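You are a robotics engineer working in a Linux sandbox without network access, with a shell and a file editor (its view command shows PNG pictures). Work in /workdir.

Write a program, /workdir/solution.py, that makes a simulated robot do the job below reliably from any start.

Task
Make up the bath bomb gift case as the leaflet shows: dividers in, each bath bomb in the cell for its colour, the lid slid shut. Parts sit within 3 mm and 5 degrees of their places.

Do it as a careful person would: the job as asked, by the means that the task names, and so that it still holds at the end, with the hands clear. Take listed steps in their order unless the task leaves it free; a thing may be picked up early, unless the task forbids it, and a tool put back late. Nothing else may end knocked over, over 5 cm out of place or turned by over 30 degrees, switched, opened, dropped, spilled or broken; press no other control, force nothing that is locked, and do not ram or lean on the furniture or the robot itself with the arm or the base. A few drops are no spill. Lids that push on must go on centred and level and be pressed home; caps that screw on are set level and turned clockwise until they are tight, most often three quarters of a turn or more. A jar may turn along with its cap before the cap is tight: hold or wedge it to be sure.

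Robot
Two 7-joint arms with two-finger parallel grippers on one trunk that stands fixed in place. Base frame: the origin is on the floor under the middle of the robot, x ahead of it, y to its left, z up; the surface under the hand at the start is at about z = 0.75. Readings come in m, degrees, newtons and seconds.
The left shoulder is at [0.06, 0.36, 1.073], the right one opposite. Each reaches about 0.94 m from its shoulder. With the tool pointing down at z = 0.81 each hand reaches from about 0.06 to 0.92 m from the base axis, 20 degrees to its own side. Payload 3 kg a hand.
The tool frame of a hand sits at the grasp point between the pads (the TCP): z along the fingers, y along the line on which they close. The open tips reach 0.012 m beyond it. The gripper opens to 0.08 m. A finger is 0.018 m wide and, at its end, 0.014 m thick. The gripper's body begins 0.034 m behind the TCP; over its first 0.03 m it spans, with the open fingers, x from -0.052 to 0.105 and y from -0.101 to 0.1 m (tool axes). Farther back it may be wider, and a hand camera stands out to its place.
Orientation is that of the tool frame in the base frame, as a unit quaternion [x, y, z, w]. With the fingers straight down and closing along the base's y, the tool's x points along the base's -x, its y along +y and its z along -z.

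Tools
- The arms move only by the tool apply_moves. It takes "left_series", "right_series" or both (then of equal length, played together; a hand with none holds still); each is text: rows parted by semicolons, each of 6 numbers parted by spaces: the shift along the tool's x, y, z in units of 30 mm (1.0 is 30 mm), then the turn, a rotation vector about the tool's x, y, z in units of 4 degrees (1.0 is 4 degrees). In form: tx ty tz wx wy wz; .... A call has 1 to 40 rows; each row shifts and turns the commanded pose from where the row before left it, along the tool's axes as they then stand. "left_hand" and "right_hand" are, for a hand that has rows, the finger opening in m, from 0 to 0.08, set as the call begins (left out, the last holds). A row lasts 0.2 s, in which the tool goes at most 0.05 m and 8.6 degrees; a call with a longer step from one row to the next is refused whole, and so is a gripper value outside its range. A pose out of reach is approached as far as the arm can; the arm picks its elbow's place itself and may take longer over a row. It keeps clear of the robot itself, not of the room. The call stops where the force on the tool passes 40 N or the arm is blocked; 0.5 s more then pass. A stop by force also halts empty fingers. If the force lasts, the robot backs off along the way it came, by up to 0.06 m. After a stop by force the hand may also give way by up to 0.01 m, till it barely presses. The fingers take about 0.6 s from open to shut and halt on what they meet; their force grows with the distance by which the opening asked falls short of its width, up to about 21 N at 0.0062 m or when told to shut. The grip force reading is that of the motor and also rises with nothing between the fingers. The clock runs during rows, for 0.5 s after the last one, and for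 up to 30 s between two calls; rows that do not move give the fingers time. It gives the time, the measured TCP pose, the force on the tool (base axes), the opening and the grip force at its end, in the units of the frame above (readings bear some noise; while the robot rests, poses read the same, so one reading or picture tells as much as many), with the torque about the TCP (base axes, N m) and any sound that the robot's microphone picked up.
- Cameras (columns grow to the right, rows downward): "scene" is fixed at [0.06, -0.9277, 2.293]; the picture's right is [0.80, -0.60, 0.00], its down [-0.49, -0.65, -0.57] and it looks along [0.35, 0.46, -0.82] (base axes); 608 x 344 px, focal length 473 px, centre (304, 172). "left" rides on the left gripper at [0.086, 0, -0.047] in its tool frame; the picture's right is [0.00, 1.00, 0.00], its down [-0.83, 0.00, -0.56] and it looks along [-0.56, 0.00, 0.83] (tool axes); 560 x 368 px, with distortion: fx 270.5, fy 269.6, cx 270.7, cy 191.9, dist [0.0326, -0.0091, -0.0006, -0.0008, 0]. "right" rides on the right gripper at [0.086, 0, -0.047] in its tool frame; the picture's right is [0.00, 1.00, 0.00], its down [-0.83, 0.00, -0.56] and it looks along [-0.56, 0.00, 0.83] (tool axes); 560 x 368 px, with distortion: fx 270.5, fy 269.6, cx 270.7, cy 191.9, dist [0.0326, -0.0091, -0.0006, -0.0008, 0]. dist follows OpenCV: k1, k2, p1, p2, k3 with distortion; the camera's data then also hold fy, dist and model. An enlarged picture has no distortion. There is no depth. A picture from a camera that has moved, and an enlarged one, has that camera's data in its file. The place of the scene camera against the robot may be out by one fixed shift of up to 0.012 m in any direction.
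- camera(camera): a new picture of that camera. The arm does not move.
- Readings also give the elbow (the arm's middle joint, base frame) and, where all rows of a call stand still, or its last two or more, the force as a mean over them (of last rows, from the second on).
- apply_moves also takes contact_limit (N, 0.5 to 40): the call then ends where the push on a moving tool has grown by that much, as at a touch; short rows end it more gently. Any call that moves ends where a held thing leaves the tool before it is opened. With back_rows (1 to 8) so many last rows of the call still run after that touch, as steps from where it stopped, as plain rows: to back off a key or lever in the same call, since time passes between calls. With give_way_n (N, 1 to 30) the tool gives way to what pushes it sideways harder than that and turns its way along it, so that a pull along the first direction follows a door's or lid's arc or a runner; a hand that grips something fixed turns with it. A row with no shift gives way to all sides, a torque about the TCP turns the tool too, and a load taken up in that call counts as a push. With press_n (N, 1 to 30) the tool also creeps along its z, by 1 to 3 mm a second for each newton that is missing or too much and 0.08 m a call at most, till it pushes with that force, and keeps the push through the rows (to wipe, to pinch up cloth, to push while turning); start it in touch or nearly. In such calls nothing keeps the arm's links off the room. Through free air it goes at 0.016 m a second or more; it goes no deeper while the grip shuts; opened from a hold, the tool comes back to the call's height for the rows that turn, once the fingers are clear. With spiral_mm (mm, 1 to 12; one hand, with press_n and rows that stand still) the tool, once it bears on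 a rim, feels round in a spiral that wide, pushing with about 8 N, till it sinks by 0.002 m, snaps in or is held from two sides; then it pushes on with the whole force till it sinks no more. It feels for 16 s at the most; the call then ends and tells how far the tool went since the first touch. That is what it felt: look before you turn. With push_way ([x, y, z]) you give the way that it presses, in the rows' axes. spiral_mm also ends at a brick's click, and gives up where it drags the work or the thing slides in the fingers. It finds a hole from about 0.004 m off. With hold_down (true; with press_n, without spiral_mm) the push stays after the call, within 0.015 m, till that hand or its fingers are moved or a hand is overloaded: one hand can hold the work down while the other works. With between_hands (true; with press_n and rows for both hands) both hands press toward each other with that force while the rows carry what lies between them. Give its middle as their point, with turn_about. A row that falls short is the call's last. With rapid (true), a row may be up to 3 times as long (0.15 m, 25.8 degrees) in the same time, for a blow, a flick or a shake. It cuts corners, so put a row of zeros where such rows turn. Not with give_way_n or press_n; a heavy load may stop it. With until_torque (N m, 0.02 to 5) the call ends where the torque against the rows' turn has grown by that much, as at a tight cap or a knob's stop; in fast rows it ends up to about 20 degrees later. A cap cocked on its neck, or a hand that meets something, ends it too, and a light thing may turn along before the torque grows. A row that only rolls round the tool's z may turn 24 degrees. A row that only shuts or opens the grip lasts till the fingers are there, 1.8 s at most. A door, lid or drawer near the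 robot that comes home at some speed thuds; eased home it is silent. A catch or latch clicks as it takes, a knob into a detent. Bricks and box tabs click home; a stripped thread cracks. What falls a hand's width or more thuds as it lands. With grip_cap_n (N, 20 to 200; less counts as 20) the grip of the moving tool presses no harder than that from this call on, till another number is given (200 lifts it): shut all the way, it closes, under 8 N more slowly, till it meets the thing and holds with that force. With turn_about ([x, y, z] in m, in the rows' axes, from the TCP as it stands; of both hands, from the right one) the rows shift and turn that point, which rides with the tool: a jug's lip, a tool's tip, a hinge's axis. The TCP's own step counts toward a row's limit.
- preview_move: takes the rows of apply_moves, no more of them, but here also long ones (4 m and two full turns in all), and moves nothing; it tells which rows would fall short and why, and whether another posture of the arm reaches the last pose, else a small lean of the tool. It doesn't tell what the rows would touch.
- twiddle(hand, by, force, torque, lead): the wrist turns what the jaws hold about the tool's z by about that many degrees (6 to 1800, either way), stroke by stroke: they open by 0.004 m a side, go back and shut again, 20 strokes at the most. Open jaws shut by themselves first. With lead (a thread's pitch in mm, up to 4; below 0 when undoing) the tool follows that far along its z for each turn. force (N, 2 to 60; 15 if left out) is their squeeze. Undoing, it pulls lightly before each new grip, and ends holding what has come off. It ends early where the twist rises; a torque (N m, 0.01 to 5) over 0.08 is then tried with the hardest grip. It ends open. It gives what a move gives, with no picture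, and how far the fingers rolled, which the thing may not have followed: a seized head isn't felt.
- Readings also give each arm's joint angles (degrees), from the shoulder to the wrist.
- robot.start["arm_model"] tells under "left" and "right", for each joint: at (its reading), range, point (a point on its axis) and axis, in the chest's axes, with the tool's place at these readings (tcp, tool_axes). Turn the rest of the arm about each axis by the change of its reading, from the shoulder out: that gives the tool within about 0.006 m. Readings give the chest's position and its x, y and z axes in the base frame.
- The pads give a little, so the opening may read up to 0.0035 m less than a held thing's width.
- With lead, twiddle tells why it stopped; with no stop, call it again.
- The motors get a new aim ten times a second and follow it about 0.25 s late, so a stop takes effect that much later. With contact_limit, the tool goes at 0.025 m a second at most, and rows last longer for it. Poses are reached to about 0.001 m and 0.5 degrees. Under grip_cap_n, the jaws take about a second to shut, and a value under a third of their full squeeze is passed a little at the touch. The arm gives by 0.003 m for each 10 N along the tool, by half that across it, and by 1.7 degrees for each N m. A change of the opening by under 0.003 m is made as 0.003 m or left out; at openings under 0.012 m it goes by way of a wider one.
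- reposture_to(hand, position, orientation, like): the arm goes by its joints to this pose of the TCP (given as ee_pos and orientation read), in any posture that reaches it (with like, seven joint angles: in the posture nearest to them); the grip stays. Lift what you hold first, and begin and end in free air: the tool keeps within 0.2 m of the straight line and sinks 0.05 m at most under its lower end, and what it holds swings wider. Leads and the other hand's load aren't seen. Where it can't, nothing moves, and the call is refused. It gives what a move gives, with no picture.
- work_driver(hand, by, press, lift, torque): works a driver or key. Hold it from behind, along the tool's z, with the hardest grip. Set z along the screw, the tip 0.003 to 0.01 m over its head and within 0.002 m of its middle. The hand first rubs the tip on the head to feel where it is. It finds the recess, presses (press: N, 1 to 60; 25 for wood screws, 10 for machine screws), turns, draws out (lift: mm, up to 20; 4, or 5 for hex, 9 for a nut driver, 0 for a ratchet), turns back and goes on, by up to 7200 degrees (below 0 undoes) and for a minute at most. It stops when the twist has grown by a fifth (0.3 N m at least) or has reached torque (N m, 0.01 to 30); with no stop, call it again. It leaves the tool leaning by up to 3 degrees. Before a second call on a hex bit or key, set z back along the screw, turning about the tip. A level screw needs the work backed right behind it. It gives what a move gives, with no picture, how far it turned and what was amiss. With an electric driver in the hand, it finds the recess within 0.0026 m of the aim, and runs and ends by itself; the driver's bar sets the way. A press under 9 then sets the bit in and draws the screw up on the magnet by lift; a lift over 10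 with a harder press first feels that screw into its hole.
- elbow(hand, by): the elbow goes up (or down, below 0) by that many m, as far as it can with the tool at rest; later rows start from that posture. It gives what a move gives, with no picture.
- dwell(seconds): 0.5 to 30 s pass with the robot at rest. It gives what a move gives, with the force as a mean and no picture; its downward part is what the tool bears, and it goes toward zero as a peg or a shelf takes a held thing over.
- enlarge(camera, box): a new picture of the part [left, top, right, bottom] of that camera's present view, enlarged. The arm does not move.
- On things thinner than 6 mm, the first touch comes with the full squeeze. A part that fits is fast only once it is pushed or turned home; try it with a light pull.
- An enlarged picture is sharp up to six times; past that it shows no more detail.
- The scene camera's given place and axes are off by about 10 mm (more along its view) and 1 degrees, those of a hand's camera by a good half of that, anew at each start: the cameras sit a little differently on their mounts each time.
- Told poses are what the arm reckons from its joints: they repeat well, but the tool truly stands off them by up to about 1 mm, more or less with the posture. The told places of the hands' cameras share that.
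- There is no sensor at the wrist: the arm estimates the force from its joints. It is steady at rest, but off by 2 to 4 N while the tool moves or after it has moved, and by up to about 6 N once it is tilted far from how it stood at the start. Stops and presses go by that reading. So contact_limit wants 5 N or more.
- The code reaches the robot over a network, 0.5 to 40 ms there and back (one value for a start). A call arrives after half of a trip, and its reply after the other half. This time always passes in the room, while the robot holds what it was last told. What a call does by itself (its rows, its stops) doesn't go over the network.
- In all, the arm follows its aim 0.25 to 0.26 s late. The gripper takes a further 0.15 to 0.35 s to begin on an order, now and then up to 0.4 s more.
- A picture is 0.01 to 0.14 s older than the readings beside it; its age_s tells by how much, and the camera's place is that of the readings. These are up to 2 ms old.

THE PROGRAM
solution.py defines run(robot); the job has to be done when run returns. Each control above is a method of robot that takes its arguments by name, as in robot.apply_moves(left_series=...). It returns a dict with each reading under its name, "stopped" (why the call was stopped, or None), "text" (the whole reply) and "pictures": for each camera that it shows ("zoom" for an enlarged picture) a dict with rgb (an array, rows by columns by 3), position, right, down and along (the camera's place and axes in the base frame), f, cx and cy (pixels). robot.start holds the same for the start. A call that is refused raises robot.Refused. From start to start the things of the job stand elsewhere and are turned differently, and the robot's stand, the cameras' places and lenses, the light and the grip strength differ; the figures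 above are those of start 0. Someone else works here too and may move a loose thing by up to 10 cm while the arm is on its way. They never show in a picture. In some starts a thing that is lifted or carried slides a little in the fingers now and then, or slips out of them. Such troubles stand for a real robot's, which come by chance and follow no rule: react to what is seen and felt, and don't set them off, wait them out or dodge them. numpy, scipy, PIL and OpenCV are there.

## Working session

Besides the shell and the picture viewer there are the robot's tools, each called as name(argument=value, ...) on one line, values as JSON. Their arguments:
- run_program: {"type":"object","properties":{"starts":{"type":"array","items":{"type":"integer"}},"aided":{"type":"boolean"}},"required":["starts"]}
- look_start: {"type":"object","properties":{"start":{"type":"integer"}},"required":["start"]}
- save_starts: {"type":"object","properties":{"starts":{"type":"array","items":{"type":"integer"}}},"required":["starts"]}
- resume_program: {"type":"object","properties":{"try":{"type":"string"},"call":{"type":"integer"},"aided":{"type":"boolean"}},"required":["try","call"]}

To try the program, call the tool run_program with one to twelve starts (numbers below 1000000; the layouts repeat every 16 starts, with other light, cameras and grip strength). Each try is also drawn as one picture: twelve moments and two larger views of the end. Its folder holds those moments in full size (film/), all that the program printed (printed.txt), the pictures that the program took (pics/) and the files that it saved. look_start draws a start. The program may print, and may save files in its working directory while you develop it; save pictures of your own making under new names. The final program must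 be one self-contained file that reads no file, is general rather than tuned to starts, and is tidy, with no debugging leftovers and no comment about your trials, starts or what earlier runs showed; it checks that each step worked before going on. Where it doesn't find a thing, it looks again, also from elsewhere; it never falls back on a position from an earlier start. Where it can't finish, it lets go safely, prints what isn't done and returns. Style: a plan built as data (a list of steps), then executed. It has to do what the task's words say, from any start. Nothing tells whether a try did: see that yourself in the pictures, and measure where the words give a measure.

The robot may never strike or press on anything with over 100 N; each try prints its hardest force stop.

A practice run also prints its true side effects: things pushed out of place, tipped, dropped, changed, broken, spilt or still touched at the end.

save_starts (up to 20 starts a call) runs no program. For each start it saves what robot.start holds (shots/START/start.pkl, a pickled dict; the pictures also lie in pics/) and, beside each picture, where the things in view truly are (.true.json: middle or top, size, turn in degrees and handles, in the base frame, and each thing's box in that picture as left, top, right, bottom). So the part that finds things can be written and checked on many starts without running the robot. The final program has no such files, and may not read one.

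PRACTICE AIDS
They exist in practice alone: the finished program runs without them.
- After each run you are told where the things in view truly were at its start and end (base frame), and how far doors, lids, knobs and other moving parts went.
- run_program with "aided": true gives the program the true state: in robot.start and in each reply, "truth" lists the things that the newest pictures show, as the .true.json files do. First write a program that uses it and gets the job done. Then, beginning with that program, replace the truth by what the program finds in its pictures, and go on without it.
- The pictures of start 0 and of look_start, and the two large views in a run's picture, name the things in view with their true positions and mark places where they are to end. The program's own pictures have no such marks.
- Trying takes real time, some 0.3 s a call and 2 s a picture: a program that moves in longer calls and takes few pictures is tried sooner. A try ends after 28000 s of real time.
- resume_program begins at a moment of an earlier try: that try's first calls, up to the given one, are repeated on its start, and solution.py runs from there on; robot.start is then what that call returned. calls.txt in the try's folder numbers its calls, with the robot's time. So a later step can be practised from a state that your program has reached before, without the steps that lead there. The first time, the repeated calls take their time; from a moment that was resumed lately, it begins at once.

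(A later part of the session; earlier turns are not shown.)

```bash
cd /workdir && ls && ls dev src && cat dev/build.sh && cat src/p0_base.py
```

```text
dev
pics
runs
shots
solution.py
src
start0
v
dev:
ba.py
build.sh
cal16.pkl
dv.py
ex1.py
ex2.py
ex3.py
ex4.py
ex5.py
ex6.py
kin.py
lib0.py
m.py
met.py
met1.pkl
met1.py
met2.py
mont.py
t1.py
t2.py
t3.py
t4.py
t5.py
t6.py
t7.py
t8.py
t9.py
x1.py
x2.py
x3.py

src:
dev_tail.py
p0_base.py
p1_vision.py
p2_arm.py
p3_job.py
p4_plan.py
#!/bin/bash
# build.sh dev|final [extra files]
cd /workdir
if [ "$1" = final ]; then cat src/p[0-9]_*.py | grep -v '#DEV' > solution.py
else shift; cat src/p[0-9]_*.py src/dev_tail.py "$@" > solution.py; fi
python3 -c "import ast;ast.parse(open('solution.py').read())" && wc -l solution.py
"""Make up the bath bomb gift case: dividers in, bombs in their cells, lid slid shut.

Lengths are in mm and angles in degrees. A pose is a 4x4 matrix. A thing's own frame has
X away from the robot, Y to the left (toward the open end of the case) and Z up.
"""
import cv2
import numpy as np
from numpy.linalg import inv, norm
from scipy.spatial.transform import Rotation


# ---------------------------------------------------------------- poses

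def nudge(x=0.0, y=0.0, z=0.0, rx=0.0, ry=0.0, rz=0.0):
    """The pose with this shift and this rotation vector."""
    pose = np.eye(4)
    pose[:3, :3] = Rotation.from_rotvec([rx, ry, rz], degrees=True).as_matrix()
    pose[:3, 3] = x, y, z
    return pose


def gap(a, b):
    """The shift and rotation vector that lead from pose a to pose b, in a's axes."""
    step = inv(a) @ b
    return np.r_[step[:3, 3], Rotation.from_matrix(step[:3, :3]).as_rotvec(degrees=True)]


def carry(pose, points):
    return np.asarray(points, float) @ pose[:3, :3].T + pose[:3, 3]


def heading(pose):
    return np.degrees(np.arctan2(-pose[0, 1], pose[1, 1]))


def raised(pose, by):
    return nudge(z=by) @ pose


def down(x, y, z, yaw=0.0):
    """A tool pose with the fingers straight down; at yaw 0 they close along Y."""
    return nudge(x, y, z, rz=yaw) @ nudge(ry=180)


# ---------------------------------------------------------------- the kit

TABLE = 750.0
BOTH = (1, -1)
FLOOR, LINER, LEDGE, RIM = 5.0, 35.0, 53.0, 63.0
SLOT_X, SLOT_Y, SLOT_WIDTH = 28.25, 31.25, 5.2
CELL_X, CELL_Y = 56.5, 62.5
DIVIDER_HEIGHT = 32.0
BOMB_RADIUS = 22.5
HANDLE_Y = 94.5
WOOD = np.array([1.0, 0.83, 0.56])
COLOURS = {"pink": (349, 17, 0.18), "blue": (201, 13, 0.18), "yellow": (56, 14, 0.42)}  # hue, spread, saturation


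class Shape:
    """A thing as solid boxes, which hide, and straight edges, which are fitted to pictures.

    An edge is its two ends and the way to its lighter side, if that is known; the tint is the mix of
    colours in which that side is lighter. The outline, made of level edges, serves to search by.
    """

    def __init__(self, boxes, outline, details, tint):
        self.boxes = np.sort(np.array(boxes, float), axis=1)
        self.outline = np.array(outline, float)
        self.tint = np.array(tint, np.float32)
        samples = []
        for a, b, lit in np.array(outline + details, float):
            count = max(2, int(norm(b - a) / 3.5))
            samples += [(a + (b - a) * (k + 0.5) / count, (b - a) / count, lit) for k in range(count)]
        self.points, self.along, self.lit = np.array(samples).transpose(1, 0, 2)


def along_x(x0, x1, y, z, lit=0):
    return (x0, y, z), (x1, y, z), (0, lit, 0)


def along_y(x, y0, y1, z, lit=0):
    return (x, y0, z), (x, y1, z), (lit, 0, 0)


def upright(x, y, z0, z1, lit=(0, 0, 0)):
    return (x, y, z0), (x, y, z1), lit


def case_shape(empty):
    boxes = [((-94, -103, 0), (94, -99, RIM))]
    outline = [along_x(-92, 92, -103, RIM, 1), along_x(-84, 84, -99, RIM, -1),
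               along_x(-85, 85, 103, LEDGE, -1), along_x(-84, 84, 95, LEDGE, 1)]
    details = [along_x(-84, 84, -95, LEDGE, -1)]
    for s in BOTH:
        boxes += [((s * 86, -103, 0), (s * 94, 103, LEDGE)), ((s * 90, -103, 0), (s * 94, 103, RIM)),
                  ((s * 86, -103, 58.3), (s * 94, 85, RIM)), ((-94, s * 95, 0), (94, s * 103, LEDGE)),
                  ((s * 83, -95, 0), (s * 86, 95, LINER - 2)), ((-86, s * 92, 0), (86, s * 95, LINER - 2))]
        outline += [along_y(s * 94, -101, 101, RIM, -s), along_y(s * 86, -97, 83, RIM, s)]
        details += [along_y(s * 90, 87, 101, RIM, s)]
        details += [upright(s * 94, t * 103, 3, LEDGE) for t in BOTH]
        if empty:
            for a, b in ((-80, -34), (-22, 22), (34, 80)):
                details += [along_x(a, b, s * 92, LINER - 0.3, s), along_y(s * 83, a * 1.1, b * 1.1, LINER - 0.3, s)]
            for t in BOTH:
                for u in BOTH:
                    details += [upright(s * 83, t * SLOT_Y + u * SLOT_WIDTH / 2, 8, LINER - 2, (0, u, 0)),
                                upright(t * SLOT_X + u * SLOT_WIDTH / 2, s * 92, 8, LINER - 2, (u, 0, 0))]
    return Shape(boxes, outline, details, PALE)


def divider_shape(half, notches_up):
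    """A divider that stands along Y, with its origin in the middle of its top."""
    notch, low, high = (SLOT_Y, -15, -2) if notches_up else (SLOT_X, -30, -17)
    runs = ((2 - half, -36), (-26.5, 26.5), (36, half - 2)) if notches_up else ((2 - half, half - 2),)
    outline = [along_y(s * 2, a, b, 0, -s) for s in BOTH for a, b in runs]
    details = []
    for s in BOTH:
        details += [along_x(-1.6, 1.6, s * y, z) for y, z in ((half - 1.2, 0), (half, -1.2), (half, 1.2 - DIVIDER_HEIGHT))]
        details += [along_y(s * 2, a, b, -DIVIDER_HEIGHT, -s) for a, b in ((-54, -34), (-22, 22), (34, 54))]
        for t in BOTH:
            details += [upright(s * 2, t * half, top - 7, top, (0, -t, 0)) for top in (-2, -9, -16, -23)]
            details += [upright(s * 2, t * notch + u * SLOT_WIDTH / 2, low, high, (0, u, 0)) for u in BOTH]
    shape = Shape([((-2, -half, -DIVIDER_HEIGHT), (2, half, 0))], outline, details, WARM)
    shape.half = half
    shape.hold = down(0, half - 73, -8, -90)  # off the middle, so that the camera sees the near end
    return shape


def bomb_shape(eye):
    """The contour of a bomb about its middle, as seen from the eye."""
    near = BOMB_RADIUS ** 2 / norm(eye)
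    facing = Rotation.align_vectors([eye], [(0, 0, 1)])[0]
    ring = facing.apply([carry(nudge(rz=angle), (np.sqrt(BOMB_RADIUS ** 2 - near ** 2), 0, near))
                         for angle in range(0, 360, 12)])
    edges = [(a, b, (0, 0, 0)) for a, b in zip(ring, np.roll(ring, 1, axis=0))]
    return Shape([((-1, -1, -1), (1, 1, 1))], [], edges, PALE)


def lid_edges(x, z):
    """The handle and the gold frame of the clear lid, about the middle of its underside."""
    edges = [along_x(x - 82, x + 82, HANDLE_Y + s * 6, z + 20, -s) for s in BOTH]
    edges += [along_y(x + s * 84, HANDLE_Y - 5, HANDLE_Y + 5, z + 20, -s) for s in BOTH]
    edges += [along_y(x + s * 80 + t * 0.65, -93, 84, z + 4, -t) for s in BOTH for t in BOTH]
    return edges + [along_x(x - 76, x + 76, -97.1 + t * 0.65, z + 4, -t) for t in BOTH]


def tray_edges():
    return ([along_y(s * 160, -112, 112, 22, s) for s in BOTH]
            + [along_x(-147, 147, s * 125, 22, s) for s in BOTH])


PALE, WARM, REDDISH = (0.1, 0.4, 0.5), (1, 0, -0.3), (1, 0, -0.8)
EMPTY_CASE, CASE = case_shape(True), case_shape(False)
LONG, SHORT = divider_shape(94.3, True), divider_shape(85.3, False)
LID = Shape([((-84, HANDLE_Y - 6, 4), (84, HANDLE_Y + 6, 20))], lid_edges(0, 0),
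            [upright(s * 84, HANDLE_Y + t * 6, 6, 18) for s in BOTH for t in BOTH], WARM)
TRAY = Shape([((-160, -125, 0), (160, 125, 4))], tray_edges(), [], REDDISH)
TRAY_AND_LID = Shape([((-160, -125, 0), (160, 125, 4))], tray_edges() + lid_edges(-60, 22), [], REDDISH)
```

```bash
cd /workdir && cat src/p1_vision.py
```

```text
# ---------------------------------------------------------------- seeing

LEVEL = (30, 30, 1.0, 0.1, 0.1, 10)
FREE = (30, 30, 30, 3, 3, 10)


def hides(boxes, eye, points):
    """Which of the points lie behind one of the boxes, seen from the eye."""
    ray = (points - eye)[:, None] + 1e-9
    a, b = (boxes[:, 0] + 0.25 - eye) / ray, (boxes[:, 1] - 0.25 - eye) / ray
    enter, leave = np.minimum(a, b).max(2), np.maximum(a, b).min(2)
    return ((enter < leave) & (enter < 1) & (leave > 0)).any(1)


def sample(image, pixels):
    flat = pixels.reshape(len(pixels), -1, 2).astype(np.float32)
    values = cv2.remap(image, flat, None, cv2.INTER_CUBIC, borderMode=cv2.BORDER_REPLICATE)
    return values.reshape(pixels.shape[:-1] + image.shape[2:])


def camera_pose(picture):
    pose = nudge(*1000 * np.asarray(picture["position"]))
    pose[:3, :3] = Rotation.from_matrix(np.c_[picture["right"], picture["down"], picture["along"]]).as_matrix()
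    return pose


class View:
    """An undistorted picture from a hand's camera. arm.eye corrects the told place of the camera."""

    def __init__(self, picture, arm):
        self.arm = arm
        self.rgb = picture["rgb"]
        self.focal = picture["f"]
        self.centre = np.array([picture["cx"], picture["cy"]]) - 0.5
        self.size = np.array(self.rgb.shape[1::-1])
        self.told = camera_pose(picture)
        self.tool = self.told @ inv(arm.mount)
        self.tone = np.log(self.rgb.astype(np.float32) + 15)
        inner = arm.opening / 2
        fingers = [((-x, s * (inner - 2), -60), (x, s * (inner + width), z))
                   for s in BOTH for x, width, z in ((12, 20, 14), (16, 55, -6))]
        self.blockers = [(self.tool, np.sort(np.array(fingers), axis=1))]

    @property
    def camera(self):
        return self.told @ self.arm.eye

    def project(self, points, camera=None):
        """The pixels of these points, and the pixels per mm there."""
        local = carry(inv(self.camera if camera is None else camera), points)
        scale = self.focal / np.maximum(local[..., 2], 1.0)
        return local[..., :2] * scale[..., None] + self.centre, scale

    def shows(self, points, margin=3.0):
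        pixels, _ = self.project(points)
        seen = ((pixels > margin) & (pixels < self.size - 1 - margin)).all(1)
        for pose, boxes in self.blockers:
            back = inv(pose)
            seen &= ~hides(boxes, carry(back, self.camera[:3, 3]), carry(back, points))
        return seen

    def edges(self, shape, pose, radius):
        """For the shape's points in view: their numbers, the edge found near each, its normal, the pixels
        per mm, and how far that edge is to be trusted (0 to 1)."""
        points = carry(pose, shape.points)
        pixels, scale = self.project(points)
        tangent = self.project(carry(pose, shape.points + shape.along))[0] - pixels
        lit = self.project(carry(pose, shape.points + shape.lit))[0] - pixels
        seen = self.shows(points) & (norm(tangent, axis=1) > 0.25 * scale * norm(shape.along, axis=1))
        seen &= ~hides(shape.boxes, carry(inv(pose), self.camera[:3, 3]), shape.points)
        which = np.flatnonzero(seen)
        pixels, scale, tangent, lit = pixels[which], scale[which], tangent[which], lit[which]
        normal = np.c_[-tangent[:, 1], tangent[:, 0]] / norm(tangent, axis=1)[:, None]
        if not len(which):
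            return which, pixels, normal, scale, np.zeros(0)
        blur = max(0.8, 0.2 * np.median(scale))
        image = cv2.GaussianBlur(self.tone, (0, 0), blur)
        step = np.maximum(radius * scale, 2.0) / 12
        across = np.arange(-13, 14)[:, None, None] * (step[:, None] * normal)[:, None, None]
        taps = pixels[:, None, None] + across + np.linspace(-0.5, 0.5, 7)[:, None] * tangent[:, None, None]
        half = 0.6 * normal[:, None, None]
        rise = (sample(image, taps + half) - sample(image, taps - half)).mean(2)
        slope = norm(rise, axis=2)
        grain = np.percentile(norm(image[::4, 1::4] - image[::4, :-1:4], axis=2), 30)
        trust = slope ** 2 / (slope ** 2 + (2 * grain + 0.015 / blur) ** 2)
        trust *= np.where((rise @ shape.tint) * (lit * normal).sum(1)[:, None] < 0, 0.4, 1.0)
        trust = trust[:, 1:-1] * (slope[:, 1:-1] >= slope[:, :-2]) * (slope[:, 1:-1] > slope[:, 2:])
        best, row = (trust * np.exp(-0.5 * (np.arange(-12, 13) / 12) ** 2)).argmax(1), np.arange(len(which))
        a, b, c = slope[row, best], slope[row, best + 1], slope[row, best + 2]
        shift = (best - 12 + np.clip(0.5 * (a - c) / (a - 2 * b + c - 1e-9), -1, 1)) * step
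        return which, pixels + shift[:, None] * normal, normal, scale, trust[row, best]


def solve(misses, x, play, tolerance, trust=1.0):
    """Robust least squares from x on; play is how far each number may stray from zero."""
    play = np.maximum(np.asarray(play, float), 1e-4)
    slopes = np.array([(misses(x + 0.01 * unit) - misses(x)) / 0.01 for unit in np.eye(len(x))])
    for _ in range(5):
        miss = misses(x)
        weighted = slopes * trust / (1 + (miss / tolerance) ** 2)
        x = x - np.linalg.solve(weighted @ slopes.T + np.diag(play ** -2), weighted @ miss + x / play ** 2)
    return x


def refine(views, shape, pose, play=LEVEL, radii=(2.5, 1.5, 1.0), eye_play=()):
    """Fit the shape's edges to the views. Gives the pose and the share of its edges that is borne out.

    With eye_play the place of the camera on its mount is fitted too.
    """
    arm = views[0].arm
    first_eye, x = arm.eye, np.zeros(6 + len(eye_play))
    for radius in radii:
        found = [view.edges(shape, pose @ nudge(*x[:6]), radius) for view in views]
        scales, trust = (np.concatenate([each[k] for each in found]) for k in (3, 4))
        if trust.sum() < 3:
            return pose, 0.0

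        def misses(x):
            points, eye = carry(pose @ nudge(*x[:6]), shape.points), first_eye @ nudge(*x[6:])
            return np.concatenate([((view.project(points[which], view.told @ eye)[0] - hit) * normal).sum(1) / scale
                                   for view, (which, hit, normal, scale, _) in zip(views, found)])

        x = solve(misses, x, play + eye_play, radius / 4, trust)
        arm.eye = first_eye @ nudge(*x[6:])
    return pose @ nudge(*x[:6]), np.mean(trust * (abs(misses(x)) < np.maximum(0.6, 0.8 / scales)))


def search(view, shape, guess, reach, turn, rises=(0,), count=4):
    """The level poses near the guess at which the shape's outline best lies on the picture's edges."""
    cell = 1.0 if reach < 25 else 1.5
    span = int(reach / cell)
    rim = np.ceil(abs(shape.outline[:, :2, :2]).max((0, 1)) / cell).astype(int) + 10
    size = 2 * (span + rim) + 1
    lens = np.c_[np.eye(3)[:, :2] * view.focal, np.r_[view.centre, 1], np.zeros(3)] @ inv(view.camera)
    scale = view.project(guess[:3, 3])[1]
    image = cv2.GaussianBlur(view.tone @ shape.tint, (0, 0), max(0.5, 0.4 * scale * cell))
    peaks = []
    for rise in rises:
        for yaw in np.linspace(-turn, turn, 2 * int(np.ceil(turn)) + 1):
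            base = nudge(*guess[:2, 3], guess[2, 3] + rise, rz=heading(guess) + yaw)
            score = np.zeros((2 * span + 1, 2 * span + 1), np.float32)
            for z in np.unique(shape.outline[:, 0, 2]):
                grid = np.array([[cell, 0, -cell * (size[0] // 2)], [0, cell, -cell * (size[1] // 2)],
                                 [0, 0, z], [0, 0, 1]])
                flat = cv2.warpPerspective(image, lens @ base @ grid, tuple(size), borderMode=cv2.BORDER_REPLICATE,
                                           flags=cv2.INTER_LINEAR | cv2.WARP_INVERSE_MAP)
                slopes = (cv2.blur(cv2.Sobel(flat, cv2.CV_32F, 0, 1, ksize=1), (7, 1)),
                          cv2.blur(cv2.Sobel(flat, cv2.CV_32F, 1, 0, ksize=1), (1, 7)))
                slopes = [slope / (abs(slope) + 0.2) for slope in slopes]
                for a, b, lit in shape.outline[shape.outline[:, 0, 2] == z]:
                    axis = int(a[0] == b[0])
                    length = int((b[axis] - a[axis]) / cell) | 1
                    col, row = np.round((a + b)[:2] / 2 / cell).astype(int) + rim
                    summed = cv2.blur(slopes[axis], (1, length) if axis else (length, 1))
                    score += lit.sum() * length * summed[row:row + 2 * span + 1, col:col + 2 * span + 1]
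            for _ in range(count):
                _, top, _, (col, row) = cv2.minMaxLoc(score)
                peaks.append((top, base @ nudge((col - span) * cell, (row - span) * cell)))
                cv2.circle(score, (col, row), 3, -1e6, -1)
    best = []
    for _, pose in sorted(peaks, key=lambda peak: -peak[0]):
        if len(best) < count and all(norm(other[:3, 3] - pose[:3, 3]) > 2.9 for other in best):
            best.append(pose)
    return best


def locate(view, shape, guess, reach, turn, play=LEVEL, rises=(0,)):
    """Search, then fit. Gives the best pose and its share of edges borne out."""
    fits = [refine([view], shape, pose, play) for pose in search(view, shape, guess, reach, turn, rises)]
    return max(fits, key=lambda fit: fit[1])



def sweep(view, shape, poses, play, count=4):
    """Fit the shape from those of many poses at which it best lies on the picture's edges."""
    poses = np.array(poses)
    middle = poses[len(poses) // 2]
    facing = ~hides(shape.boxes, carry(inv(middle), view.camera[:3, 3]), shape.points)
    points, ends = (np.concatenate([carry(pose, part[facing]) for pose in poses])
                    for part in (shape.points, shape.points + shape.along))
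    pixels, scale = view.project(points)
    tangent = view.project(ends)[0] - pixels
    reach = max(1.0, 0.5 * np.median(scale))
    across = reach * np.c_[-tangent[:, 1], tangent[:, 0]] / norm(tangent, axis=1)[:, None]
    image = cv2.GaussianBlur(view.tone, (0, 0), reach)
    a, b = (sample(image, (pixels + s * across).reshape(len(poses), -1, 2)) for s in BOTH)
    slope, seen = norm(a - b, axis=2), view.shows(points).reshape(len(poses), -1)
    score = (seen * slope / (slope + 0.1)).sum(1) / (seen.sum(1) + 10)
    fits = []
    points = points.reshape(len(poses), -1, 3)
    for _ in range(count):
        best = score.argmax()
        fits.append(refine([view], shape, poses[best], play, (1.5, 1.0, 1.0)))
        score[norm(points - points[best], axis=2).max(1) < 2.5] = 0
    return max(fits, key=lambda fit: fit[1])


def fit_bomb(view, centre, play=(10, 10, 5), radii=(5, 3, 2, 1.5)):
    shape = bomb_shape(view.camera[:3, 3] - centre)
    pose, support = refine([view], shape, nudge(*centre), play + (0, 0, 0), radii)
    return pose[:3, 3], support


def bombs_in(view, height=TABLE + 27):
    """The colour and middle of each bomb in the picture that lies at about this height."""
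    rays = np.dstack(np.meshgrid(*map(np.arange, view.size))) - view.centre
    rays = np.dstack([rays / view.focal, np.ones(rays.shape[:2])]) @ view.camera[:3, :3].T
    depth = (height - view.camera[2, 3]) / np.minimum(rays[..., 2], -0.1)
    balanced = (view.rgb * view.arm.balance / 255).astype(np.float32)
    soft = cv2.GaussianBlur(balanced, (0, 0), view.focal / np.median(depth))
    hue, saturation, value = cv2.split(cv2.cvtColor(soft, cv2.COLOR_RGB2HSV))
    bombs = []
    for colour, (middle, spread, least) in COLOURS.items():
        mask = (abs((hue - middle + 180) % 360 - 180) < spread) & (saturation > least) & (value > 0.1)
        mask = cv2.morphologyEx(mask.astype(np.uint8), cv2.MORPH_CLOSE, np.ones((5, 5), np.uint8))
        inside = cv2.distanceTransform(mask, cv2.DIST_L2, 5) * depth / view.focal
        while inside.max() > 0.55 * BOMB_RADIUS:
            col, row = cv2.minMaxLoc(inside)[3]
            cv2.circle(inside, (col, row), int(1.2 * BOMB_RADIUS * view.focal / depth[row, col]), 0, -1)
            centre, support = fit_bomb(view, view.camera[:3, 3] + rays[row, col] * depth[row, col])
            ring = bomb_shape(view.camera[:3, 3] - centre).points
            within, around = (sample(mask, view.project(centre + k * ring)[0]).mean() for k in (0.75, 1.25))
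            if support + within - around > 1.1 and all(norm(centre - other) > 30 for _, other in bombs):
                bombs.append((colour, centre))
    return bombs


def balance(view, case):
    """Gains that give the floor of the empty case its true colour."""
    floor = carry(case, [(x, y, FLOOR) for x in range(-40, 41, 8) for y in range(-48, 49, 8)])
    gains = WOOD / np.median(sample(view.rgb, view.project(floor)[0]), axis=0)
    return gains / gains[1]
```

```bash
cd /workdir && cat src/p2_arm.py src/p4_plan.py src/dev_tail.py
```

```text
# ---------------------------------------------------------------- moving

TRAVEL = TABLE + 110


class Stuck(Exception):
    """A step that could not be done."""


class Arm:
    def __init__(self, robot, side, readings):
        self.robot, self.side, self.readings = robot, side, readings
        self.eye, self.balance = np.eye(4), np.ones(3)
        start = robot.start
        joint = np.array(start["arm_model"][side]["point"][1]) @ np.array(start["chest axes"])
        self.shoulder = 1000 * (joint + start["chest position"])
        self.lens = start["pictures"][side]
        self.mount = inv(self.pose) @ camera_pose(self.lens)
        self.rest_pose = down(450, np.sign(self.shoulder[1]) * 430, TABLE + 330)

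    @property
    def pose(self):
        pose = nudge(*1000 * np.array(self.readings[self.side + "_ee_pos"]))
        pose[:3, :3] = Rotation.from_quat(self.readings[self.side + "_orientation"]).as_matrix()
        return pose

    @property
    def opening(self):
        return 1000 * self.readings[self.side + "_opening"]

    def reaches(self, pose):
        """Whether the wrist stays near enough to the shoulder."""
        flange = carry(pose, (0, 0, -207)) - self.shoulder
        along = flange @ pose[:3, 2]
        return np.hypot(norm(flange - along * pose[:3, 2]) - 88, along) < 708

    def leaning(self, pose, limit, about):
        """The pose, leant outward about a point as little as reach needs, and by limit at the most."""
        x, y = (about - self.shoulder)[:2] / norm((about - self.shoulder)[:2])
        for angle in range(limit + 1):
            leant = nudge(*about, angle * y, -angle * x) @ nudge(*-about) @ pose
            if self.reaches(leant):
                break
        return leant

    def send(self, steps, opening=None, **options):
        """Play steps (shift and turn in tool axes). True if they ran to their end."""
        if opening is not None:
            options[self.side + "_hand"] = opening / 1000
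        rows = [" ".join("%.5f" % value for value in np.divide(step, (30, 30, 30, 4, 4, 4))) for step in steps]
        for first in range(0, len(rows), 40):
            reply = self.robot.apply_moves(**{self.side + "_series": ";".join(rows[first:first + 40])}, **options)
            self.readings.update(reply)
            log_move(self, steps, opening, options, reply)  #DEV
            if reply["stopped"]:
                return False
        return True

    def steps(self, poses, pace=35.0):
        """Steps of at most pace mm that lead from the present pose straight through these."""
        steps, at = [], self.pose
        for goal in poses:
            whole = gap(at, goal)
            count = int(max(norm(whole[:3]) / pace, norm(whole[3:]) / min(7.0, pace / 4))) + 1
            for k in range(count):
                back = nudge(0, 0, 0, *(-k / count * whole[3:]))
                steps.append(np.r_[carry(back, whole[:3] / count), whole[3:] / count])
            at = goal
        return steps

    def move(self, *poses, opening=None, pace=35.0, **options):
        return self.send(self.steps(poses, pace) + [np.zeros(6)], opening, **options)

    def travel(self, goal, opening=None, pace=35.0):
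        """Go to the goal over the top of everything on the table."""
        here = self.pose
        poses = [raised(pose, TRAVEL - pose[2, 3]) for pose in (here, goal) if pose[2, 3] < TRAVEL - 5]
        if not self.move(*poses, goal, opening=opening, pace=pace) or norm(gap(self.pose, goal)[:3]) > 15:
            raise Stuck("the %s arm did not get where it was sent" % self.side)

    def align(self, goal, tolerance):
        """Bring the tool to a pose close by, to within a tolerance along and about each of its axes.

        The motors round off very short steps, so the tool swings out and comes back, each time by
        another length, until it lands well.
        """
        for length in (3.0, 4.1, 2.6, 3.6, 4.6, 2.8, 3.3, 4.3, 2.4, 3.8, 3.1, 4.8):
            miss = gap(self.view().tool, goal)
            note("      align", miss.round(2))  #DEV
            axes = abs(miss) > tolerance
            if not axes.any():
                return
            swing = axes * length * (1, 1, 1, 0.45, 0.45, 0.45)
            step = axes * miss * np.where(abs(miss) > (0.8, 0.8, 0.8, 0.4, 0.4, 0.4), 0.9, 0.5)
            self.send([gap(np.eye(4), nudge(*step) @ inv(nudge(*swing))), np.zeros(6), swing] + [np.zeros(6)] * 2)

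    def advance(self, depth, pace=5.0, **options):
        """Go along the fingers only."""
        count = int(abs(depth) / pace) + 1
        return self.send([(0, 0, depth / count, 0, 0, 0)] * count + [np.zeros(6)], **options)

    def grip(self, opening):
        self.send([np.zeros(6)] * 5, opening)
        return self.opening

    def view(self, points=None):
        """An enlarged picture that takes in these points, or else the camera's whole view."""
        size = np.array(self.lens["rgb"].shape[1::-1])
        low, high = np.zeros(2), size
        if points is not None:
            local = carry(inv(self.pose @ self.mount @ self.eye), points)
            pixels = self.lens["f"] * local[:, :2] / np.maximum(local[:, 2:], 1) + (self.lens["cx"], self.lens["cy"])
            low = np.clip(pixels.min(0) - 8, 0, size - 40)
            high = np.clip(pixels.max(0) + 8, low + 40, size)
        reply = self.robot.enlarge(camera=self.side, box=[int(value) for value in (*low, *high)])
        return View(reply["pictures"]["zoom"], self)

    def look(self, target, distance, yaw, pitch, opening=None):
        """Aim the camera at the target from this far, pitch being its angle from straight down."""
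        target = np.asarray(target, float)
        camera = nudge(*target, rz=yaw) @ nudge(ry=180 - pitch) @ nudge(z=-distance, rz=90)
        self.travel(self.leaning(camera @ inv(self.mount), 40, target), opening)

    def park(self):
        if norm(gap(self.pose, self.rest_pose)[:3]) > 10:
            self.travel(self.rest_pose)



PLAN = [
    ("find the case", Job.find_case, ()),
    ("calibrate the left camera", Job.calibrate, ("left", ((25, 48, 0), (0, 35, 90), (-30, 15, 0), (-75, 35, -70)))),
    ("bring the case within reach", Job.bring_case, ()),
    ("calibrate the right camera", Job.calibrate, ("right", ((-15, 48, 0), (0, 35, -90), (30, 15, 0), (65, 35, 60)))),
    ("find the tray", Job.find_tray, ()),
    ("pull the tray", Job.pull_tray, (LONG, 56)),
    ("far long divider", Job.fit_divider, (LONG, 56, SLOT_X, 0, 0)),
    ("near long divider", Job.fit_divider, (LONG, 84, -SLOT_X, 0, 0)),
    ("right short divider", Job.fit_divider, (SHORT, 112, 0, -SLOT_Y, 90)),
    ("left short divider", Job.fit_divider, (SHORT, 140, 0, SLOT_Y, 90)),
    ("pink bomb, far middle", Job.place_bomb, ("pink", 1, 0)),
    ("pink bomb, near left", Job.place_bomb, ("pink", -1, 1)),
    ("pink bomb, middle right", Job.place_bomb, ("pink", 0, -1)),
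    ("blue bomb, centre", Job.place_bomb, ("blue", 0, 0)),
    ("blue bomb, far left", Job.place_bomb, ("blue", 1, 1)),
    ("blue bomb, near right", Job.place_bomb, ("blue", -1, -1)),
    ("yellow bomb, middle left", Job.place_bomb, ("yellow", 0, 1)),
    ("yellow bomb, near middle", Job.place_bomb, ("yellow", -1, 0)),
    ("yellow bomb, far right", Job.place_bomb, ("yellow", 1, -1)),
    ("slide the lid shut", Job.shut_lid, ()),
    ("push the tray back", Job.push_tray_back, ()),
]


def run(robot):
    job = Job(robot)
    _ARMS.extend((job.left, job.right))  #DEV
    for name, step, arguments in PLAN:
        note("=====", name)  #DEV
        try:
            step(job, *arguments)
        except Stuck as why:
            print("not done:", name, why)
            note("STUCK", why)  #DEV
            break
    job.left.park()
    job.right.park()
    finish(job)  #DEV


# development only
import pickle
_L = open("log.txt", "w", buffering=1)
_N = [0]
np.set_printoptions(suppress=True, linewidth=200)


def note(*a):
    print(*a, file=_L)


def log(text, pose=None, support=None, views=(), shape=None):
    tag = ""
    for view in views:
        _N[0] += 1
        tag += " #%03d" % _N[0]
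        im = view.rgb[..., ::-1].copy()
        if isinstance(shape, Shape):
            w, hit, n, sc, ok = view.edges(shape, pose, 1.0)
            u = view.project(carry(pose, shape.points[w]))[0]
            good = (ok > 0.5) & (norm(u - hit, axis=1) < np.maximum(0.6 * sc, 0.8))
            for p, g in zip(np.round(u).astype(int), good):
                im[p[1]:p[1] + 2, p[0]:p[0] + 2] = (0, 255, 0) if g else (255, 0, 255)
        elif shape is not None:
            for c in shape:
                for p in np.round(view.project(c + bomb_shape(view.camera[:3, 3] - c).points)[0]).astype(int):
                    if p.min() >= 0: im[p[1]:p[1] + 2, p[0]:p[0] + 2] = (0, 255, 0)
        im = im[::-1, ::-1].copy()
        cv2.putText(im, text[:40], (4, 360), 0, 0.45, (0, 255, 255), 1)
        cv2.imwrite("o%03d.jpg" % _N[0], im)
        d = dict(view.__dict__); d.pop("tone"); arm = d.pop("arm")
        pickle.dump(dict(view=d, eye=arm.eye, pose=pose, text=text), open("o%03d.pkl" % _N[0], "wb"))
    where = "" if pose is None else "%s yaw %.2f" % (pose[:3, 3].round(2), heading(pose))
    note(text, where, "" if support is None else "sup %.2f" % support, tag)


def log_move(arm, steps, opening, options, reply):
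    s = arm.side
    note("   mv %s t=%.1f n=%d" % (s[0], reply["t"], len(steps)), arm.pose[:3, 3].round(1), "yaw %.1f" % heading(arm.pose), "F", reply[s + "_wrist_force"],
         "open %.1f" % arm.opening, reply[s + "_grasp_force"], ("STOP " + reply["stopped"][:90]) if reply["stopped"] else "",
         [l[:150] for l in reply["text"].split("\n") if "sound" in l.lower() or "hear" in l.lower() or "short" in l.lower()] or "")


_enl = Arm.view
_seen = {}


def _view(self, points=None):
    class Spy:
        def enlarge(_, **k):
            _.r = robot.enlarge(**k)
            return _.r
    robot, self.robot = self.robot, Spy()
    v = _enl(self, points)
    r, self.robot = self.robot.r, robot
    v.truth = r.get("truth")
    v.held_truth = None
    for arm in _ARMS:
        if arm.readings[arm.side + "_grasp_force"] > 10:
            for t in v.truth or ():
                c = carry(inv(arm.pose), np.array(t["centre"]) * 1e3)
                if norm(c) < (110 if "lid" in t["name"] else 45) and "tray" not in t["name"] and "case" not in t["name"]:
                    txt = (t["name"], c.round(0).tolist(), t["tilt"])
                    if abs(c[1]) > 20 and "divider" in t["name"]: continue
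                    last = _seen.get("last")
                    if last is None or last[0] != txt[0] or norm(np.subtract(last[1], txt[1])) > 2.2 or abs(last[2] - txt[2]) > 1:
                        note("      TRUTH in hand", *txt)
                        _seen["last"] = txt
                    v.held_truth = (c, t["tilt"])
    return v


Arm.view = _view
_ARMS = []


def finish(job):
    r = job.left.robot.camera(camera="scene")
    if r.get("truth"):
        T = r["truth"]
        c = [t for t in T if "case" in t["name"]][0]
        C = nudge(c["centre"][0] * 1e3, c["centre"][1] * 1e3, TABLE, rz=c["yaw"] + 90)
        for t in T:
            note("END", t["name"], carry(inv(C), np.array(t["centre"]) * 1e3).round(1), t["yaw"], t["tilt"])
    note("end")
```

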